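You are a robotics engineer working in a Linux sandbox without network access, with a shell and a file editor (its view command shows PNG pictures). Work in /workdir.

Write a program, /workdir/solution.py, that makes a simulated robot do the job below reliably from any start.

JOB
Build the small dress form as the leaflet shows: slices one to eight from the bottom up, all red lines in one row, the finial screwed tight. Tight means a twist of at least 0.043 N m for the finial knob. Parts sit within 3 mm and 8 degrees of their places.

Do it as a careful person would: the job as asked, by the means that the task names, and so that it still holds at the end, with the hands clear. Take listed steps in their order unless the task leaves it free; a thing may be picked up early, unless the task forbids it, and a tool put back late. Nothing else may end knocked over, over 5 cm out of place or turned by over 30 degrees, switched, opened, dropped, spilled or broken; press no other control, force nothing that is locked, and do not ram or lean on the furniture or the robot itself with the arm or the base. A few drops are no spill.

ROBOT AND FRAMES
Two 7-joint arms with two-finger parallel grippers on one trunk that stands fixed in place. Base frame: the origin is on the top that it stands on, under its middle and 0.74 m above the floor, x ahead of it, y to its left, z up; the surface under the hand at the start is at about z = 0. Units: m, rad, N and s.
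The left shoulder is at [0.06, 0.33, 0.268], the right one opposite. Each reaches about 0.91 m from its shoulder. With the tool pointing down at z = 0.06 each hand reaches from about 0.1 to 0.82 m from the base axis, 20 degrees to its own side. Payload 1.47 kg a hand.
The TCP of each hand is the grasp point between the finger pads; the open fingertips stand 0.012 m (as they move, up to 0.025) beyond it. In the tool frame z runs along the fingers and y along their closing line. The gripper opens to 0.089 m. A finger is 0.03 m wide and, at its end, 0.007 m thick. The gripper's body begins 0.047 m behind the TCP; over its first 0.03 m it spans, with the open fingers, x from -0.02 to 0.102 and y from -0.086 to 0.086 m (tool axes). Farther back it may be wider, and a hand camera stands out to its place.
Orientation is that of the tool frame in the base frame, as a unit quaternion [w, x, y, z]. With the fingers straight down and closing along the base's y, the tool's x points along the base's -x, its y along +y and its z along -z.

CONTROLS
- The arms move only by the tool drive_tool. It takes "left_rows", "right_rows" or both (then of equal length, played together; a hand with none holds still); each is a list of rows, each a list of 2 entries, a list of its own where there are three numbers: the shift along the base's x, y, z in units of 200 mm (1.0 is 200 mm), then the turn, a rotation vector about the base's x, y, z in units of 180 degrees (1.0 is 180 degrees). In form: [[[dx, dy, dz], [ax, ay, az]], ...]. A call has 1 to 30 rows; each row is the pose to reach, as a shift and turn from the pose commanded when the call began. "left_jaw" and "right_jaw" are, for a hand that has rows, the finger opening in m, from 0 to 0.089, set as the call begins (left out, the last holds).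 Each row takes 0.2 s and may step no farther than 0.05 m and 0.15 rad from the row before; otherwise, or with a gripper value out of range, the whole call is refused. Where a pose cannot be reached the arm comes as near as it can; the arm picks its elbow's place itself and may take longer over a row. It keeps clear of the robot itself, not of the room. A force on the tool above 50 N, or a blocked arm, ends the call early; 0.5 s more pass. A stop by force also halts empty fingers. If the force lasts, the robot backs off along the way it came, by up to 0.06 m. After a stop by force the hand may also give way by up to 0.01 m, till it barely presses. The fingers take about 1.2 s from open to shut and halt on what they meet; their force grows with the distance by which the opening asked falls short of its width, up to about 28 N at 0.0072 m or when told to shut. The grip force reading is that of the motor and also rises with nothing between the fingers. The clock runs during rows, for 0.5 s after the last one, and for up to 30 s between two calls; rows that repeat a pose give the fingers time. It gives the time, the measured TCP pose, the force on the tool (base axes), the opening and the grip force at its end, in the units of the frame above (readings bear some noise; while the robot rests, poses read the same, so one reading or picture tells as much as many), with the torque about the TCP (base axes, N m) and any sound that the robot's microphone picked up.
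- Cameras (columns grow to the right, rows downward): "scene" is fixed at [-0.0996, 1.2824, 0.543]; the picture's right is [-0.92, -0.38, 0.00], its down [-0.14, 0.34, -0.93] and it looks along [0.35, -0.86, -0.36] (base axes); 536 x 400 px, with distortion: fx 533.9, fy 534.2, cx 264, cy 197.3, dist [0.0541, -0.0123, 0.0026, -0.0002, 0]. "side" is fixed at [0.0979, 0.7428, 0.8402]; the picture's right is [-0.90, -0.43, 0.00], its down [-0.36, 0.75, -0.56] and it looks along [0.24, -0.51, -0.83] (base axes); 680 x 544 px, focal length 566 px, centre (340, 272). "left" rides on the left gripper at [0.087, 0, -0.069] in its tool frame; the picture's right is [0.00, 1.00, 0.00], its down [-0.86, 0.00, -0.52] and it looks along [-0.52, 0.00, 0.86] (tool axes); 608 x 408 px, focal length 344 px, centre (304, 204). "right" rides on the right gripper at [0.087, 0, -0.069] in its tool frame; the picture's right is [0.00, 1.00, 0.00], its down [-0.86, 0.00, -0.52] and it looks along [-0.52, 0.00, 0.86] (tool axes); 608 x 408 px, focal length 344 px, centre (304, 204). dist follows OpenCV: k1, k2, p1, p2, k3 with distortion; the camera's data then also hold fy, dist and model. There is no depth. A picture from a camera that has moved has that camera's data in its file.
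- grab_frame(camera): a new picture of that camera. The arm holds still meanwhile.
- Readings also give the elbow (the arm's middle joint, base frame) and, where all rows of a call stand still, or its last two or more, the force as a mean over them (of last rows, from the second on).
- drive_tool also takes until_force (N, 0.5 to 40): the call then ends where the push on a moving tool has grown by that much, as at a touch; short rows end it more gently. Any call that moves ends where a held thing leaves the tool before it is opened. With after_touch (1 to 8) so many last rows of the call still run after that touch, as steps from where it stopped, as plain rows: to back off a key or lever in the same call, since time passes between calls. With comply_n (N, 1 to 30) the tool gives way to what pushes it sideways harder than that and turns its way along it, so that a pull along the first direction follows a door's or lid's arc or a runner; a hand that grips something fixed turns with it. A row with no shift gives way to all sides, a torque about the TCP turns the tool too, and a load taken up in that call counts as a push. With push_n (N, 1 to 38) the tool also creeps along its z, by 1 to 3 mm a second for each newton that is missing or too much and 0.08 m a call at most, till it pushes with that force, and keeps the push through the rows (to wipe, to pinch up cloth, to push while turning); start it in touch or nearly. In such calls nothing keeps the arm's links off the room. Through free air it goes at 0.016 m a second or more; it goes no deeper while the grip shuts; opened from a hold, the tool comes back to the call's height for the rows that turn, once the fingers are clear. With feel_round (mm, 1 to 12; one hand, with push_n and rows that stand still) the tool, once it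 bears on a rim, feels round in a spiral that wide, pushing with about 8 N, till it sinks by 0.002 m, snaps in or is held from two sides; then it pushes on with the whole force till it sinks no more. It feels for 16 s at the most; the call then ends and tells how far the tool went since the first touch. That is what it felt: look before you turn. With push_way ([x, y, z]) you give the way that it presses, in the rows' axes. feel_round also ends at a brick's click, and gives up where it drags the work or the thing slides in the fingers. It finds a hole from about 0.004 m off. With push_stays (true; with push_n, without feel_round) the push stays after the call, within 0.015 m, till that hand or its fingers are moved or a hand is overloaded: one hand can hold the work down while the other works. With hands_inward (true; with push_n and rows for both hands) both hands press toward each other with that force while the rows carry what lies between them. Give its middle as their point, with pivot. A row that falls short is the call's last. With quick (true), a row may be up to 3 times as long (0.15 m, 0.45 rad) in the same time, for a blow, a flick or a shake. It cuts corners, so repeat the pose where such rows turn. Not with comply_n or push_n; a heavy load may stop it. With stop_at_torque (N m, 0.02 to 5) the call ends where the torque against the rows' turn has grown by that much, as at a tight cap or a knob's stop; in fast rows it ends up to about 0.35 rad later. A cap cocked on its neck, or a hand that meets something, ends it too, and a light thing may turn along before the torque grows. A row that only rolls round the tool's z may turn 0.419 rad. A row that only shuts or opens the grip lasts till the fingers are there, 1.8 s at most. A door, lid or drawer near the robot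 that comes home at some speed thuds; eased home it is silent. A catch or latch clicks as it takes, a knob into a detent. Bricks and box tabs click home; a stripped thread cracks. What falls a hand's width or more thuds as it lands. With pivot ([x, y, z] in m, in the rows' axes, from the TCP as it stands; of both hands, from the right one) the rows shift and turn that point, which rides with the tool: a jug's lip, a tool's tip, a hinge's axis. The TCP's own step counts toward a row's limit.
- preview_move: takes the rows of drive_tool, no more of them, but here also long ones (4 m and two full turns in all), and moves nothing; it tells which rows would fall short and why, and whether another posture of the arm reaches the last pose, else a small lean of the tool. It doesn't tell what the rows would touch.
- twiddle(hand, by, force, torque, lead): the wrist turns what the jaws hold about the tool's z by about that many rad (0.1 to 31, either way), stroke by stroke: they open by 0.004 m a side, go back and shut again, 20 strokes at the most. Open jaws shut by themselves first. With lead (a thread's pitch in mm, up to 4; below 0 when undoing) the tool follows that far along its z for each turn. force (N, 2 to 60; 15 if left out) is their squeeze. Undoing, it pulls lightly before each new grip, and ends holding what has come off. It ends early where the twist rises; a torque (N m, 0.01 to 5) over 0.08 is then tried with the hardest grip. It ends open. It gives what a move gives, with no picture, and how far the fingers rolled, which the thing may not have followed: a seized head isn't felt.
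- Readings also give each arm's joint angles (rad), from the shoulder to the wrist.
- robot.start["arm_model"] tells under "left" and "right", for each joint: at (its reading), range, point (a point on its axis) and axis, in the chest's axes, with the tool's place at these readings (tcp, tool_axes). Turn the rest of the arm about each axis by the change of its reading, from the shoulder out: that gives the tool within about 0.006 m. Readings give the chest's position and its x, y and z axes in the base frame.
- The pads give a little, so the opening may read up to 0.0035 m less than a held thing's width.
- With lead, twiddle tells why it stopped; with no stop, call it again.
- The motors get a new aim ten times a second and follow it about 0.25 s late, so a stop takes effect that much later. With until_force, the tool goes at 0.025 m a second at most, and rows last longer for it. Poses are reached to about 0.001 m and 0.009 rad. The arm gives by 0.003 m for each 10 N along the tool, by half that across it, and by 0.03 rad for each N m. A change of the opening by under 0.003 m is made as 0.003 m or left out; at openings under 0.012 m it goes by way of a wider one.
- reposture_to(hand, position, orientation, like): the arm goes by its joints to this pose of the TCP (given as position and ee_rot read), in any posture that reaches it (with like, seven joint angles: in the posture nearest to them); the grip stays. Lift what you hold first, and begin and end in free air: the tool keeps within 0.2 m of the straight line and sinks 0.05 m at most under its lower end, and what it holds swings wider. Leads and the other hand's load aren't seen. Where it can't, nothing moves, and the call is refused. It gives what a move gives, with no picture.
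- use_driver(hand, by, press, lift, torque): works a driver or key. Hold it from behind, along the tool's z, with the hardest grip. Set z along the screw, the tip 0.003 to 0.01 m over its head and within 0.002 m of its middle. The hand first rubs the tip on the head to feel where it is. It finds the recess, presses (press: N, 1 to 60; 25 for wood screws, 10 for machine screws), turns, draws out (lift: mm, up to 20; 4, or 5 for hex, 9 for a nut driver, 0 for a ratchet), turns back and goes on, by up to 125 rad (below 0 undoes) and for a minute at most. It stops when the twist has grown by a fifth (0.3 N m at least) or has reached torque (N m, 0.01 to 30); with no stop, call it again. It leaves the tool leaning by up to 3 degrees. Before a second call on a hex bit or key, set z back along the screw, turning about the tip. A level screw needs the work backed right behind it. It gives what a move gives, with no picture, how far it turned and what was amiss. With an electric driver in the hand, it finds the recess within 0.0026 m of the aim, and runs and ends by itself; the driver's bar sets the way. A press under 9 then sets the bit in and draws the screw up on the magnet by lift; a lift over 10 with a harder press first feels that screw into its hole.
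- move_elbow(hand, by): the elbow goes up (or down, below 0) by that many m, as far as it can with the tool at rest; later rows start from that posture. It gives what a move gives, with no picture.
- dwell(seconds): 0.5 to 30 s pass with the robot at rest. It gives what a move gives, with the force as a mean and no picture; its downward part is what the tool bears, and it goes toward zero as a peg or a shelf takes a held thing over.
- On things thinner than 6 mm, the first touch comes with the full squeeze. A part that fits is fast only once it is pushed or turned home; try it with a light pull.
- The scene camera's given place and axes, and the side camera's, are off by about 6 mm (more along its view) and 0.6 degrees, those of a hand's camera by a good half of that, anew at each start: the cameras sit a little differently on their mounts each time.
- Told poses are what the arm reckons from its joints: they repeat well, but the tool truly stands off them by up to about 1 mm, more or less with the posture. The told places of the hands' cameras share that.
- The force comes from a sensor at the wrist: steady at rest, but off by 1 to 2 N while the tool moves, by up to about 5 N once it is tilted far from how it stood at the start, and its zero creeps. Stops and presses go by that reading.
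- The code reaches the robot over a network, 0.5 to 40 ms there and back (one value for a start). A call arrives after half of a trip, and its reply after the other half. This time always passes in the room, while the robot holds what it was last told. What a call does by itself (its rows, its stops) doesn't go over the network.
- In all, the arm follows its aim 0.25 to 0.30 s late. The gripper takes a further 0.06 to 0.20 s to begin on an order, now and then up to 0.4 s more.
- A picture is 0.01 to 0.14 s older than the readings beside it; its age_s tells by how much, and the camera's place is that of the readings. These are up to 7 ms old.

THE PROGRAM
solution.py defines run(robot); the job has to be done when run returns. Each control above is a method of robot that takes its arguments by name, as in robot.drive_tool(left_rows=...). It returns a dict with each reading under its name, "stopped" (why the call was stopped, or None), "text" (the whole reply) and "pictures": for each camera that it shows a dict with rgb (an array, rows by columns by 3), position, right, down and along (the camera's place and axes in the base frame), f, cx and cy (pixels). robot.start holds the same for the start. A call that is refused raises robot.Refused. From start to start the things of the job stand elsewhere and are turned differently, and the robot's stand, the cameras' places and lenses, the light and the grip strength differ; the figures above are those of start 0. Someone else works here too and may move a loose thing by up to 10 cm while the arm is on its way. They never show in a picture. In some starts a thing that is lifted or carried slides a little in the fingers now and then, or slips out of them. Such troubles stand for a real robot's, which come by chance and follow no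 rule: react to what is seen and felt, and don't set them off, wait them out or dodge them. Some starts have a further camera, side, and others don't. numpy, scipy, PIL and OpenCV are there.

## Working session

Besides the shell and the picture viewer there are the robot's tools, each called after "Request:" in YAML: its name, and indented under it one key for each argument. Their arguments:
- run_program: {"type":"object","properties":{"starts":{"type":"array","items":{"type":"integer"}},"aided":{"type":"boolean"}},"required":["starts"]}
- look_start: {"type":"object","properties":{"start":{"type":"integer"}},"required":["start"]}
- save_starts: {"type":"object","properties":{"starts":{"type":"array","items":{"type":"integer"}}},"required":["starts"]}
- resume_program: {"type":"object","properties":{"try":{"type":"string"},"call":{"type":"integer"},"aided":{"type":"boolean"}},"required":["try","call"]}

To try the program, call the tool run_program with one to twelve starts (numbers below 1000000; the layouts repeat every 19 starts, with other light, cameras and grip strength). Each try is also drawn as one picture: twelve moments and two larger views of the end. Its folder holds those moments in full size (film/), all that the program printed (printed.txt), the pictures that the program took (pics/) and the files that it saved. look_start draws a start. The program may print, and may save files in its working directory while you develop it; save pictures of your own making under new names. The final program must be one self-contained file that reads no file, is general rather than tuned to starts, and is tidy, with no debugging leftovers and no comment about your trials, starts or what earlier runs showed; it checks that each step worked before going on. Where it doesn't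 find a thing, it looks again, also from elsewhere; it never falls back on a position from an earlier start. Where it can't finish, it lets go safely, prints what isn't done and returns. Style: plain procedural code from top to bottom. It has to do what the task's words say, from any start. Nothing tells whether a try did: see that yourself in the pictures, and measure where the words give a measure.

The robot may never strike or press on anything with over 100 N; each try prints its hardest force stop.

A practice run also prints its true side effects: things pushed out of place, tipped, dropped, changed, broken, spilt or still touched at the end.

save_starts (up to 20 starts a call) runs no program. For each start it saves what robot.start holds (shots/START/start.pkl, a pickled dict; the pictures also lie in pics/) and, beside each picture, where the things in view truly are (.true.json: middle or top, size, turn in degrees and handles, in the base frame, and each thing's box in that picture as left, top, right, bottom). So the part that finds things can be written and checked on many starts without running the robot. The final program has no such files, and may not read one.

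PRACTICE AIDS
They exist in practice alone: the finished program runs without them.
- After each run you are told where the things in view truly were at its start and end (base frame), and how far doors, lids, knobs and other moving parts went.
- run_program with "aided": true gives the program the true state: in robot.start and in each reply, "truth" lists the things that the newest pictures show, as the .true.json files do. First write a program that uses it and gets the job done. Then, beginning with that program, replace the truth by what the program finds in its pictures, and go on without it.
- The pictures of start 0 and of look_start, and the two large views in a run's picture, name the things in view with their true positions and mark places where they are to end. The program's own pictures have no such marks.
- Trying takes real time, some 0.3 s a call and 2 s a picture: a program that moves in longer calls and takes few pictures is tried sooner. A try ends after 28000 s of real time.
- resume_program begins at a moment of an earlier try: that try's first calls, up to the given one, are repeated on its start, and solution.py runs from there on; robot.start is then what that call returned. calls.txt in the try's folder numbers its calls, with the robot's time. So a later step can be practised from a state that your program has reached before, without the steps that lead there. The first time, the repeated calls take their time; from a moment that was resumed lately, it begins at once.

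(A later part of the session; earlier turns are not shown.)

View /workdir/v/a.png

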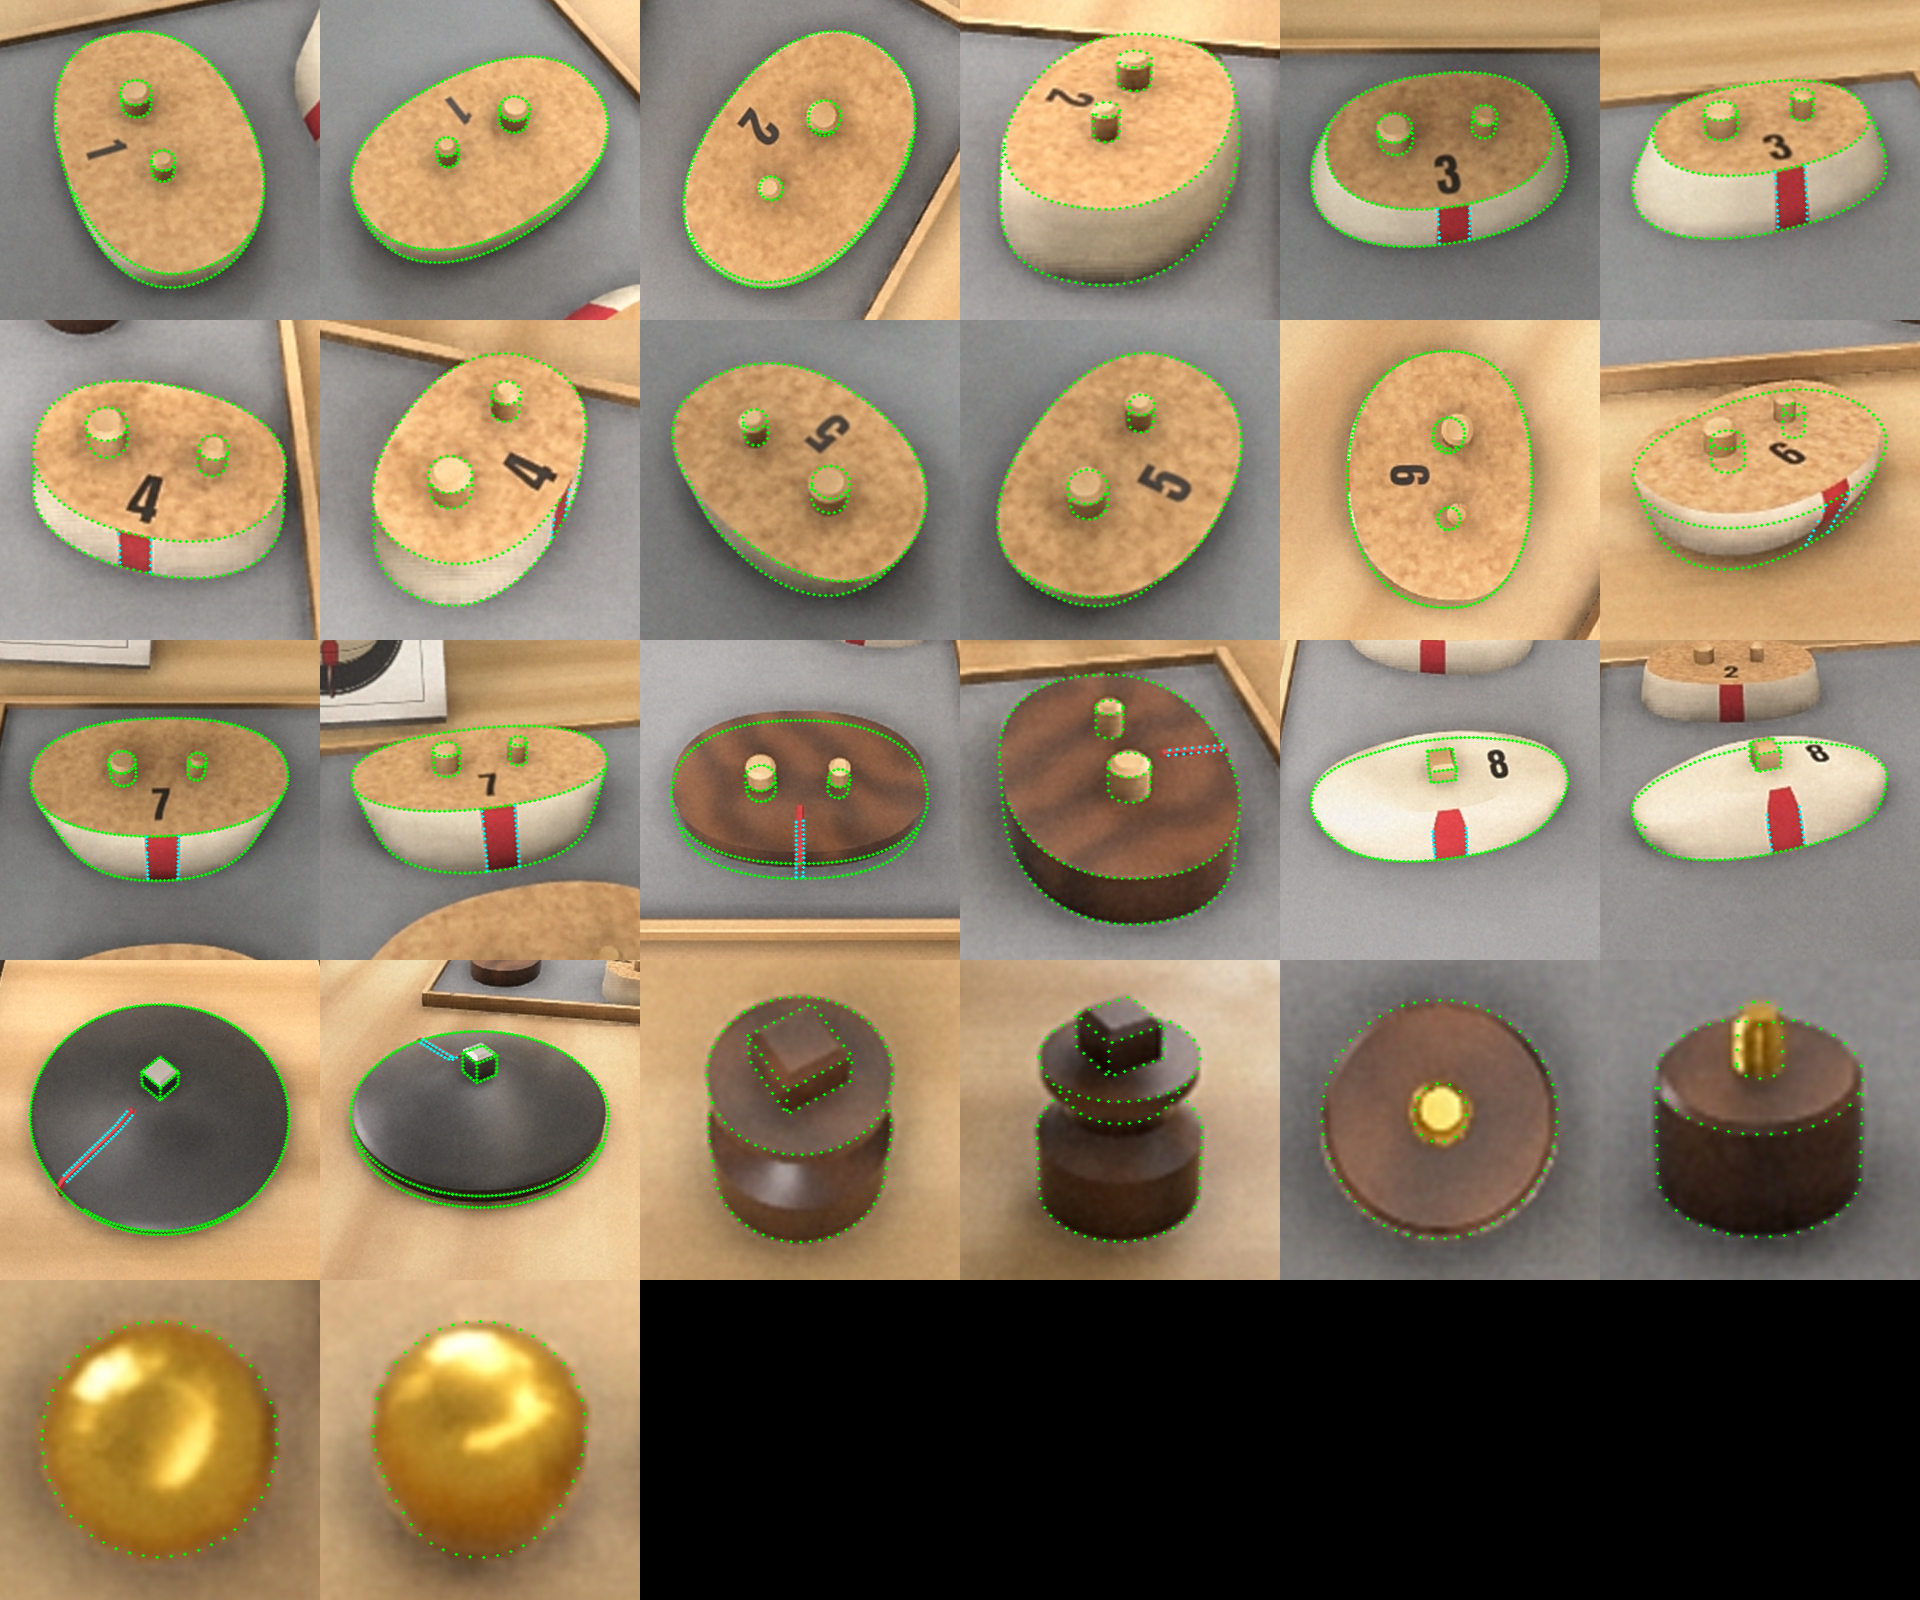

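```bash
cd /workdir; ls -la . src runs; cat src/a_head.py src/b_geom.py src/c_kin.py
```

```text
.:
total 216
drwxr-xr-x  8 agent agent  4096 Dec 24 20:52 .
drwxr-xr-x 22 root  root   4096 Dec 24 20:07 ..
-rw-r--r--  1 agent agent 32053 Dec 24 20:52 ba.pkl
-rw-r--r--  1 agent agent  4084 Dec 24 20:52 ba.py
-rw-r--r--  1 agent agent   814 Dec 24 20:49 dev.py
-rw-r--r--  1 agent agent  1062 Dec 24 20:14 ex1.py
-rw-r--r--  1 agent agent  1629 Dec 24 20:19 ex2.py
-rw-r--r--  1 agent agent   553 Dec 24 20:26 ex3.py
-rw-r--r--  1 agent agent   809 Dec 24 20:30 ex4.py
-rw-r--r--  1 agent agent  1544 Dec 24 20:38 ex5.py
-rw-r--r--  1 agent agent  2402 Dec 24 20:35 feas.py
-rw-r--r--  1 agent agent  2345 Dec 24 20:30 kin0.py
-rw-r--r--  1 agent agent   891 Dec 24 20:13 lay.py
-rw-r--r--  1 agent agent  7565 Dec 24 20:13 lay.txt
-rw-r--r--  1 agent agent  4571 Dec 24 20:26 lib0.py
-rw-r--r--  1 agent agent   524 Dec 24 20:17 mos.py
-rw-r--r--  1 agent agent  2528 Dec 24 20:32 ov.py
drwxr-xr-x  2 agent agent  4096 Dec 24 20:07 pics
-rw-r--r--  1 agent agent   659 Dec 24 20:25 rect.py
drwxr-xr-x  8 agent agent  4096 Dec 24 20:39 runs
-rw-r--r--  1 agent agent  5468 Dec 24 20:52 shape.py
drwxr-xr-x 21 agent agent  4096 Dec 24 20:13 shots
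-rw-r--r--  1 agent agent 17614 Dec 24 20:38 solution.py
drwxr-xr-x  2 agent agent  4096 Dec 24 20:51 src
drwxr-xr-x  3 agent agent  4096 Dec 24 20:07 start0
-rw-r--r--  1 agent agent   415 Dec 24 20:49 t1.py
-rw-r--r--  1 agent agent 51216 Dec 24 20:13 truth0.pkl
drwxr-xr-x  2 agent agent  4096 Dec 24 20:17 v

runs:
total 32
drwxr-xr-x 8 agent agent 4096 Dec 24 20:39 .
drwxr-xr-x 8 agent agent 4096 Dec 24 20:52 ..
drwxr-xr-x 4 agent agent 4096 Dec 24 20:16 002_start1
drwxr-xr-x 4 agent agent 4096 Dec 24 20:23 003_start1
drwxr-xr-x 4 agent agent 4096 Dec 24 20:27 004_start6
drwxr-xr-x 4 agent agent 4096 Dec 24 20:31 005_start4
drwxr-xr-x 4 agent agent 4096 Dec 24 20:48 006_start12
drwxr-xr-x 4 agent agent 4096 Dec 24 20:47 006_start4

src:
total 44
drwxr-xr-x 2 agent agent 4096 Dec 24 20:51 .
drwxr-xr-x 8 agent agent 4096 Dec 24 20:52 ..
-rw-r--r-- 1 agent agent  493 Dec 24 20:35 a_head.py
-rw-r--r-- 1 agent agent 1244 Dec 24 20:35 b_geom.py
-rw-r--r-- 1 agent agent 7227 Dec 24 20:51 c_kin.py
-rw-r--r-- 1 agent agent 5162 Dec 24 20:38 d_move.py
-rw-r--r-- 1 agent agent 6121 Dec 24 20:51 f_fit.py
-rw-r--r-- 1 agent agent 2115 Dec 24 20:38 z_dbg.py
"""Builds the small dress form: stem, plate, slices one to eight, neck block and finial on the foot.

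Each hand camera is calibrated on the spot. Parts are found in a survey and measured by fitting their
outlines to close pictures: before the grasp, in the fingers, and on the form. Units: m, rad, N.
"""
import cv2
import numpy as np
from scipy.spatial.distance import cdist
from scipy.spatial.transform import Rotation

HANDS = ("left", "right")
UP = np.array([0.0, 0.0, 1.0])
OPEN = 0.089


# ---------------------------------------------------------------- poses (4 x 4 matrices)

def shift(x, y, z):
    T = np.eye(4)
    T[:3, 3] = x, y, z
    return T


def turn(x, y, z):
    T = np.eye(4)
    T[:3, :3] = Rotation.from_rotvec([x, y, z]).as_matrix()
    return T


def inverse(T):
    return np.linalg.inv(T)


def apply(T, points):
    return np.asarray(points) @ T[:3, :3].T + T[:3, 3]


def rotvec(T):
    return Rotation.from_matrix(T[..., :3, :3]).as_rotvec()


def wrap(angle, period=2 * np.pi):
    return (angle + period / 2) % period - period / 2


def unit(v):
    return v / np.maximum(np.linalg.norm(v, axis=-1, keepdims=True), 1e-12)


def upright(x, y, z, yaw):
    return shift(x, y, z) @ turn(0, 0, yaw)


def pointing_down(x, y, z, yaw, lean=0.0):
    """A tool pose. Its camera looks along yaw; lean tips the tool about the fingers' closing line."""
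    return upright(x, y, z, yaw) @ turn(0, np.pi + lean, 0)


def yaw_of(T):
    return np.arctan2(-T[0, 1], T[1, 1])


def tilt_of(T):
    return np.arccos(np.clip(T[2, 2], -1, 1))


def fingertip(width):
    """How far the fingertips stand beyond the TCP: the fingers ride on 55 mm links."""
    return np.sqrt(0.055 ** 2 - (width / 2 - 0.009) ** 2) - 0.030


# ---------------------------------------------------------------- arm model and clearances

def ball_row(a, b, radius):
    a, b = np.asarray(a, float), np.asarray(b, float)
    count = int(np.ceil(np.linalg.norm(b - a) / max(0.9 * radius, 0.015))) + 1
    return np.column_stack([np.linspace(a, b, count), np.full(count, radius)])


def pedestal_balls():
    """The robot's own camera stand between the arms."""
    return np.vstack([ball_row([0, 0, 0.005], [0, 0, 0.04], 0.052),
                      ball_row([-0.065, 0.014, 0.095], [0.064, 0.014, 0.095], 0.017),
                      ball_row([-0.065, -0.014, 0.095], [0.064, -0.014, 0.095], 0.017),
                      ball_row([0.005, 0, 0.11], [-0.24, 0, 0.9], 0.02)])


def build_arm(start, hand):
    """The arm's joints, and balls (link, x, y, z, radius) that cover it in its reference posture."""
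    model = start["arm_model"][hand]
    axis = unit(np.array(model["axis"]))
    point = np.array(model["point"]) + start["chest position"]
    tool = shift(*np.add(model["tcp"], start["chest position"]))
    tool[:3, :3] = Rotation.from_matrix(np.array(model["tool_axes"]).T).as_matrix()
    shoulder, elbow, wrist = point[1], point[3], point[4]
    upper = unit(point[2] - shoulder)
    fore = axis[4] * np.sign(axis[4] @ (wrist - elbow))
    side2, side4, side6 = axis[1::2] * axis[0, 2]
    rods = [(0, shoulder - 0.24 * UP, shoulder - 0.11 * UP, 0.05),
            (1, shoulder - 0.07 * UP, shoulder, 0.052),
            (1, shoulder, shoulder + 0.07 * side2, 0.052),
            (2, shoulder + 0.075 * side2, shoulder + 0.075 * side2 + 0.1 * upper, 0.048),
            (2, shoulder + 0.075 * side2 + 0.1 * upper, shoulder + 0.15 * upper, 0.048),
            (3, shoulder + 0.2 * upper, elbow, 0.05),
            (3, elbow, elbow - 0.06 * side4, 0.048),
            (4, elbow - 0.06 * side4, wrist - 0.25 * fore - 0.05 * side4, 0.046),
            (4, wrist - 0.25 * fore - 0.05 * side4, wrist - 0.19 * fore, 0.046),
            (5, wrist - 0.15 * fore, wrist + 0.055 * side6, 0.042),
            (6, wrist, apply(tool, [0, 0, -0.26]), 0.044)]
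    for a, b, radius in [([0, 0, -0.22], [0, 0, -0.12], 0.046),
                         ([0, -0.025, -0.09], [0, 0.025, -0.09], 0.04),
                         ([0, -0.064, -0.06], [0, 0.064, -0.06], 0.025),
                         ([-0.047, -0.01, -0.11], [-0.047, 0.01, -0.11], 0.028),
                         ([0.04, 0, -0.12], [0.08, 0, -0.095], 0.013),
                         ([0.093, 0, -0.082], [0.093, 0, -0.082], 0.023),
                         ([0, -0.045, -0.02], [0, 0.045, -0.02], 0.02),
                         ([0, -0.04, 0.005], [0, 0.04, 0.005], 0.02),
                         ([-0.025, 0, 0.012], [0.025, 0, 0.012], 0.026)]:
        rods.append((7, apply(tool, a), apply(tool, b), radius))
    balls = np.array([[link, *ball] for link, a, b, radius in rods for ball in ball_row(a, b, radius)])
    return {"axis": axis, "point": point, "tool": tool, "at": np.array(model["at"]),
            "range": np.array(model["range"]), "link": balls[:, 0].astype(int), "balls": balls[:, 1:],
            "tip": (balls[:, 0] == 7) & (apply(inverse(tool), balls[:, 1:4])[:, 2] > -0.03)}


def link_frames(arm, Q):
    """For each row of joint angles, the motion of links 0 to 7 from the reference posture."""
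    frames = [np.tile(np.eye(4), (len(Q), 1, 1))]
    for axis, point, angle in zip(arm["axis"], arm["point"], (Q - arm["at"]).T):
        K = np.cross(np.eye(3), axis)
        step = frames[0].copy()
        step[:, :3, :3] += np.sin(angle)[:, None, None] * K + (1 - np.cos(angle))[:, None, None] * (K @ K)
        step[:, :3, 3] = point - step[:, :3, :3] @ point
        frames.append(frames[-1] @ step)
    return np.stack(frames, 1)


def tool_poses(arm, Q):
    return link_frames(arm, np.atleast_2d(Q))[:, 7] @ arm["tool"]


def ball_centres(arm, Q):
    frames = link_frames(arm, np.atleast_2d(Q))[:, arm["link"]]
    return (frames[..., :3, :3] @ arm["balls"][:, :3, None])[..., 0] + frames[..., :3, 3]


def solve_joints(arm, goals, swivel):
    """Joint angles for tool poses, elbow up, with joint 3 held at swivel; and which of them are valid."""
    away = goals[:, :3, 3] - 0.25 * goals[:, :3, 2] - arm["point"][0]
    bearing = np.arctan2(away[:, 1], away[:, 0])
    Q = np.tile([0, -0.4, 0, 2.3, 0, 1.1, 0], (len(goals), 1))
    Q[:, 2] = swivel
    Q[:, 0] = bearing * arm["axis"][0, 2] - Q[:, 2]
    Q[:, 6] = (bearing - np.arctan2(-goals[:, 0, 1], goals[:, 1, 1]) + np.pi) * arm["axis"][0, 2]
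    for _ in range(20):
        frames = link_frames(arm, Q)
        now = frames[:, 7] @ arm["tool"]
        error = np.hstack([(goals - now)[:, :3, 3], 0.2 * rotvec(goals @ inverse(now))])
        axes = (frames[:, :7, :3, :3] @ arm["axis"][..., None])[..., 0]
        points = (frames[:, :7, :3, :3] @ arm["point"][..., None])[..., 0] + frames[:, :7, :3, 3]
        J = np.concatenate([np.cross(axes, now[:, None, :3, 3] - points), 0.2 * axes], 2)
        J[:, 2] = 0
        step = (J @ np.linalg.solve(J.transpose(0, 2, 1) @ J + 1e-5 * np.eye(6), error[..., None]))[..., 0]
        Q += step / np.maximum(1, np.abs(step).max(1) / 0.4)[:, None]
    Q[:, ::2] = wrap(Q[:, ::2])
    inside = (Q > arm["range"][:, 0] + 0.06) & (Q < arm["range"][:, 1] - 0.06)
    return Q, inside.all(1) & (np.linalg.norm(error, axis=1) < 0.001)


def ball_gaps(centres, radii, others):
    """For each posture, the least distance between its balls and fixed balls (x, y, z, radius)."""
    distance = cdist(centres.reshape(-1, 3), others[:, :3]) - others[:, 3]
    return (distance.min(1).reshape(centres.shape[:2]) - radii).min(1)


def clearance(job, hand, Q, things, touching=False):
    """For each posture, how far the arm stays from the robot, the room and the given balls.

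    When touching, the fingers and their load are left out, and the hand may come down to the table.
    """
    arm, room, other = job["arm"][hand], job["room"], job["arm"][other_hand(hand)]
    keep = ~arm["tip"] if touching else slice(None)
    centres, radii, link = ball_centres(arm, Q)[:, keep], arm["balls"][keep, 3], arm["link"][keep]
    inner, outer = link <= 2, link >= 5
    apart = np.linalg.norm(centres[:, inner, None] - centres[:, None, outer], axis=3)
    own = (apart - radii[inner, None] - radii[outer]).min((1, 2))
    centres, radii = centres[:, link > 0], radii[link > 0]
    robot = np.column_stack([ball_centres(other, joints(job, other_hand(hand)))[0], other["balls"][:, 3]])
    x, y, z = centres.transpose(2, 0, 1)
    leaflet = np.maximum(0.81 * (room["leaflet"] - x) + 0.59 * z, room["leaflet"] - x)
    walls = np.minimum.reduce([y - room["right wall"], room["leaflet"] + 0.21 - x, leaflet,
                               np.maximum(room["left end"] - y, z - 0.13), z - (0.005 if touching else 0.04)])
    return np.minimum.reduce([own - 0.008, (walls - radii).min(1),
                              ball_gaps(centres, radii, robot) - 0.015,
                              ball_gaps(centres, radii, np.vstack([pedestal_balls(), things]))])


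def other_hand(hand):
    return HANDS[1 - HANDS.index(hand)]


def joints(job, hand):
    return np.array(job["now"][hand + "_joint angles"])
```

```bash
cd /workdir; cat src/d_move.py src/f_fit.py src/z_dbg.py
```

```text
# ---------------------------------------------------------------- moving

def call(job, control, **arguments):
    reply = getattr(job["robot"], control)(**arguments)
    job["now"].update(reply)
    return reply


def tool_pose(job, hand):
    T = shift(*job["now"][hand + "_position"])
    T[:3, :3] = Rotation.from_quat(np.roll(job["now"][hand + "_ee_rot"], -1)).as_matrix()
    return T


def drive(job, hand, rows, **options):
    """Plays rows of (shift, rotation vector), both taken from where the hand is now."""
    rows = [[(np.asarray(move) / 0.2).tolist(), (np.asarray(spin) / np.pi).tolist()] for move, spin in rows]
    return call(job, "drive_tool", **{hand + "_rows": rows}, **options)


def rows_to(job, hand, goal, stride):
    here = tool_pose(job, hand)
    move, spin = (goal - here)[:3, 3], rotvec(goal @ inverse(here))
    count = int(np.clip(np.ceil(max(np.linalg.norm(move) / stride, np.linalg.norm(spin) / 0.13)), 1, 30))
    return [(move * part, spin * part) for part in np.arange(1, count + 1) / count]


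def glide(job, hand, goal, stride=0.025, **options):
    """A short straight move. True if the hand arrived."""
    reply = drive(job, hand, rows_to(job, hand, goal, stride), **options)
    return not reply["stopped"] and np.linalg.norm((goal - tool_pose(job, hand))[:3, 3]) < 0.004


def set_jaw(job, hand, width):
    drive(job, hand, [(np.zeros(3), np.zeros(3))], **{hand + "_jaw": float(np.clip(width, 0, OPEN))})


def form_balls(job):
    if job["form"] is None:
        return np.zeros((0, 4))
    base = job["form"][:3, 3] * [1, 1, 0]
    return ball_row(base, base + max(job["height"] - 0.03, 0) * UP, 0.05)


def postures(job, hand, goals, things, touching=False):
    """For each tool pose, the best joint angles and their clearance (negative where there are none)."""
    goals = np.array(goals)
    best, gaps = np.zeros((len(goals), 7)), np.full(len(goals), -1.0)
    for swivel in (0, 0.45, -0.45, 0.9, -0.9, 1.3, -1.3):
        todo = np.flatnonzero(gaps < 0.025)
        if len(todo) == 0:
            break
        Q, valid = solve_joints(job["arm"][hand], goals[todo], swivel)
        valid &= np.abs(Q[:, 6]) < 2.8
        if valid.any():
            todo, Q = todo[valid], Q[valid]
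            gap = clearance(job, hand, Q, things, touching)
            better = gap > gaps[todo] + 0.003
            best[todo[better]], gaps[todo[better]] = Q[better], gap[better]
    return best, gaps


def route(job, hand, start, end):
    """Postures that lead from start to end by straight joint moves, or None."""
    things = form_balls(job)
    need = np.minimum(0.02, clearance(job, hand, np.array([start, end]), things) - 0.003)

    def free(a, b, at_a=0.02, at_b=0.02):
        span = np.abs(a - b).max()
        part = np.linspace(0, 1, int(span / 0.05) + 2)
        wanted = np.minimum(0.02, np.minimum(at_a + 0.01 * span * part, at_b + 0.01 * span * (1 - part)))
        Q = a + part[:, None] * (b - a)
        return all(np.all(clearance(job, hand, Q[k::4], things) >= wanted[k::4]) for k in range(min(4, len(Q))))

    if free(start, end, *need):
        return [end]
    rng = np.random.default_rng(0)
    centres = np.array([start, end, (start + end) / 2])[rng.integers(0, 3, 900)]
    vias = centres + rng.normal(size=(900, 7)) * [0.4, 0.3, 0.3, 0.3, 0.2, 0.3, 0.6]
    limits = job["arm"][hand]["range"]
    vias = np.clip(vias, limits[:, 0] + 0.1, limits[:, 1] - 0.1)
    vias = vias[tool_poses(job["arm"][hand], vias)[:, 2, 2] < -0.8]
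    vias = vias[clearance(job, hand, vias, things) > 0.03]
    weight = np.array([1, 1.5, 1, 1.5, 1, 1, 0.2])
    length = [np.linalg.norm((vias - q) * weight, axis=1) for q in (start, end)]
    for via in vias[np.argsort(length[0] + length[1])[:40]]:
        if free(start, via, at_a=need[0]) and free(via, end, at_b=need[1]):
            return [via, end]
    firsts = [via for via in vias[np.argsort(length[0])[:40]] if free(start, via, at_a=need[0])]
    lasts = [via for via in vias[np.argsort(length[1])[:40]] if free(via, end, at_b=need[1])]
    pairs = sorted(((a, b) for a in firsts for b in lasts), key=lambda p: np.linalg.norm((p[0] - p[1]) * weight))
    for a, b in pairs[::max(1, len(pairs) // 80)]:
        if free(a, b):
            return [a, b, end]
    return None


def travel(job, hand, goal, posture=None):
    """A long move through free air. True if the hand arrived."""
    if posture is None:
        (posture,), (gap,) = postures(job, hand, [goal], form_balls(job))
        if gap < 0.002:
            return False
    path = route(job, hand, joints(job, hand), posture)
    if path is None:
        return False
    for Q, T in zip(path, [*tool_poses(job["arm"][hand], np.array(path))[:-1], goal]):
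        quaternion = np.roll(Rotation.from_matrix(T[:3, :3]).as_quat(), 1)
        try:
            reply = call(job, "reposture_to", hand=hand, position=T[:3, 3].tolist(),
                         orientation=quaternion.tolist(), like=Q.tolist())
        except job["robot"].Refused:
            return False
        if reply["stopped"]:
            return False
    return np.linalg.norm((goal - tool_pose(job, hand))[:3, 3]) < 0.004


# ---------------------------------------------------------------- fitting a part's outline to pictures

MOUNT = shift(0.0868, 0, -0.0694) @ turn(0, -0.5425, 0) @ turn(0, 0, np.pi / 2)
RED = np.array([0.75, -1.25, 0.5], np.float32)


def make_view(picture, hand, jaw):
    told = np.eye(4)
    told[:3, :3] = Rotation.from_matrix(np.column_stack([picture[k] for k in ("right", "down", "along")])).as_matrix()
    told[:3, 3] = picture["position"]
    return {"rgb": picture["rgb"].astype(np.float32), "f": picture["f"], "centre": (picture["cx"], picture["cy"]),
            "tool": told @ inverse(MOUNT), "mount": MOUNT, "hand": hand, "jaw": jaw, "covers": []}


def camera_of(view):
    return view["tool"] @ view["mount"]


def project(view, points, T=np.eye(4)):
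    local = apply(inverse(camera_of(view)) @ T, points)
    return local[..., :2] / np.maximum(local[..., 2:], 0.005) * view["f"] + view["centre"]


def cast(view, pixel, z):
    """The point at height z that a pixel shows."""
    camera = camera_of(view)
    ray = camera[:3, :3] @ np.append((np.asarray(pixel) - view["centre"]) / view["f"], 1)
    return camera[:3, 3] + ray * (z - camera[2, 3]) / min(ray[2], -1e-6)


def pixels(image, places):
    flat = np.asarray(places, np.float32).reshape(-1, 2)
    padded = np.resize(flat, (len(flat) // 1024 + 1, 1024, 2))
    values = cv2.remap(image, padded, None, cv2.INTER_LINEAR, borderMode=cv2.BORDER_REPLICATE)
    return values.reshape(-1, *image.shape[2:])[:len(flat)].reshape(*np.shape(places)[:-1], *image.shape[2:])


def hull_of(places):
    return cv2.convexHull(places.astype(np.float32), returnPoints=False)[:, 0]


def depth_inside(hull, places):
    """How deep pixels lie inside a convex polygon (negative outside)."""
    inward = unit((np.roll(hull, -1, 0) - hull)[:, ::-1] * [-1, 1])
    return (places @ inward.T - (hull * inward).sum(1)).min(1)


def finger_covers(view):
    """Polygons that the two fingers hide."""
    tip, half = fingertip(view["jaw"]), view["jaw"] / 2
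    covers = []
    for side in (-1, 1):
        corners = [[x, side * (half + y), tip + z] for x in (-0.016, 0.016)
                   for y, z in ((0, 0), (0.007, 0), (0, -0.05), (0.016, -0.05))]
        places = project(view, corners, view["tool"])
        covers.append(places[hull_of(places)])
    return covers


def in_sight(view, places, margin=3.0):
    size = np.array(view["rgb"].shape[1::-1])
    seen = np.all((places > margin) & (places < size - 1 - margin), axis=1)
    for cover in finger_covers(view) + view["covers"]:
        seen &= depth_inside(cover, places) < -margin
    return seen


def outline(view, model, T, spacing=3.0):
    """Points on the part's visible edges: their place on the part, pixel, normal in the picture and kind."""
    vertices = model["vertices"]
    places = project(view, vertices, T)
    eye = apply(inverse(T), camera_of(view)[:3, 3])
    ends, kinds, owners, hulls = [], [], [], []
    for number, piece in enumerate(model["pieces"]):
        hull = piece["index"][hull_of(places[piece["index"]])]
        sight = unit(eye - vertices[piece["edges"][:, 0]])
        facing = np.einsum("ek,efk->ef", sight, piece["normals"]).min(1) > 0.12
        ends += [np.column_stack([hull, np.roll(hull, -1)]), piece["edges"][facing]]
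        kinds += [np.zeros(len(hull), int), piece["kinds"][facing]]
        owners.append(np.full(len(hull) + facing.sum(), number))
        hulls.append(places[hull])
    ends, kinds, owners = np.vstack(ends), np.concatenate(kinds), np.concatenate(owners)
    along = places[ends[:, 1]] - places[ends[:, 0]]
    length = np.linalg.norm(along, axis=1)
    passed = np.cumsum(length)
    marks = np.arange(min(spacing, passed[-1]) / 2, passed[-1], max(spacing, passed[-1] / 600))
    edge = np.searchsorted(passed, marks)
    part = (1 - (passed[edge] - marks) / length[edge])[:, None]
    ends, kinds, owners = ends[edge], kinds[edge], owners[edge]
    points = vertices[ends[:, 0]] * (1 - part) + vertices[ends[:, 1]] * part
    places = project(view, points, T)
    seen = in_sight(view, places)
    for number, hull in enumerate(hulls[1:], 1):
        seen &= (owners >= number) | (depth_inside(hull, places) < -1.5)
    normals = unit(along[edge][:, ::-1] * [1, -1])
    return {"points": points[seen], "places": places[seen], "normals": normals[seen], "red": kinds[seen] == 2,
            "owners": owners[seen], "share": seen.mean(), "ends": ends[seen], "part": part[seen], "kinds": kinds[seen]}


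def edge_profiles(view, line, reach):
    """The strength of colour steps along each normal, every half pixel within reach."""
    offsets = np.arange(-reach - 2, reach + 2.1, 0.5)
    across = line["normals"][:, ::-1] * [1, -1]
    places = (line["places"][:, None, None] + offsets[:, None, None] * line["normals"][:, None, None]
              + np.array([-1.2, 0, 1.2])[:, None] * across[:, None, None])
    colours = pixels(view["rgb"], places).mean(2)
    taps = np.arange(-4, 5) * np.exp(-np.arange(-4, 5) ** 2 / 4.5)
    steps = np.lib.stride_tricks.sliding_window_view(colours, 9, axis=1) @ (2 * taps / (taps @ np.arange(-4, 5)))
    strength = np.where(line["red"][:, None], np.maximum(steps @ RED, 0), np.linalg.norm(steps, axis=2))
    level = colours.mean((1, 2))[:, None]
    return offsets[4:-4], strength * np.sqrt(150 / (level + 30))


def find_edges(view, line, reach):
    """For each outline point, the pixel of the likeliest edge nearby, and a weight."""
    offsets, strength = edge_profiles(view, line, reach)
    before, here, after = strength[:, :-2], strength[:, 1:-1], strength[:, 2:]
    merit = np.where((here >= before) & (here > after), here ** 0.7 * np.exp(-(offsets[1:-1] / reach) ** 2), 0)
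    rows, best = np.arange(len(merit)), merit.argmax(1)
    before, here, after = before[rows, best], here[rows, best], after[rows, best]
    offset = offsets[1:-1][best] + 0.25 * (before - after) / np.minimum(before - 2 * here + after, -1e-6)
    weight = (merit[rows, best] > 0) * here ** 2 / (here ** 2 + 8.0 ** 2)
    return line["places"] + np.clip(offset, -reach, reach)[:, None] * line["normals"], weight

import pickle, time
LOG=[]
STD=('time','left_','right_','chest','left joints','right joints')
def call(job, control, **arguments):
    try:
        reply = getattr(job["robot"], control)(**arguments)
    except job["robot"].Refused as e:
        print('   ! refused',control,str(e)[:300]); raise
    job["now"].update(reply)
    job['n']=job.get('n',0)+1
    ex=[l for l in reply['text'].split('\n') if not l.startswith(STD) and l!='taken']
    if (ex or reply['stopped']) and not (control=='preview_move' and 'short' not in reply['text']): print('   !',job['n'],control,reply['stopped'],'|'.join(ex)[:260])
    if control=='grab_frame':
        c=arguments['camera']
        LOG.append({'n':job['n'],'tag':job.get('tag',''),'cam':c,'pic':reply['pictures'][c],'read':{k:v for k,v in job['now'].items() if k not in('pictures','arm_model','text')}})
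    return reply
def status(job,h,tag=''):
    r=job['now']; T=tool_pose(job,h)
    print(tag,h,'t%.1f'%r['time'],(T[:3,3]*1000).round(1),'yaw %.1f'%np.degrees(yaw_of(T)),'F',r[h+'_wrist_force'],'M',r[h+'_moment'],'w',r[h+'_grip_width'],r[h+'_gripper_force'])
def savelog():
    for l in LOG:
        if not isinstance(l['pic']['rgb'],bytes): l['pic']={**l['pic'],'rgb':cv2.imencode('.png',l['pic']['rgb'])[1].tobytes()}
    pickle.dump(LOG,open('log.pkl','wb'))
ORDER=['turned stem','oval plate','thigh slice','hip slice','high hip slice','waist slice','midriff slice','bust slice','chest slice','shoulder slice','neck block','finial knob']
def aided_job(robot):
    T={t['name']:t for t in robot.start['truth']}; fc=T['dress form foot']['centre']
    job={'robot':robot,'arm':{h:build_arm(robot.start,h) for h in HANDS},'now':dict(robot.start),'form':upright(fc[0],fc[1],0,np.radians(T['dress form foot']['yaw'])),'height':0.03,
         'room':{'leaflet':T['dress form leaflet']['centre'][0]-0.105,'right wall':fc[1]-0.70,'left end':fc[1]+0.45}}
    return job,T
def park(job,h):
    return travel(job,h,pointing_down(0.36,job['form'][1,3]+(0.42 if h=='left' else -0.42),0.3,np.pi))
def snap(job,c,tag):
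    job['tag']=tag; return call(job,'grab_frame',camera=c)
```

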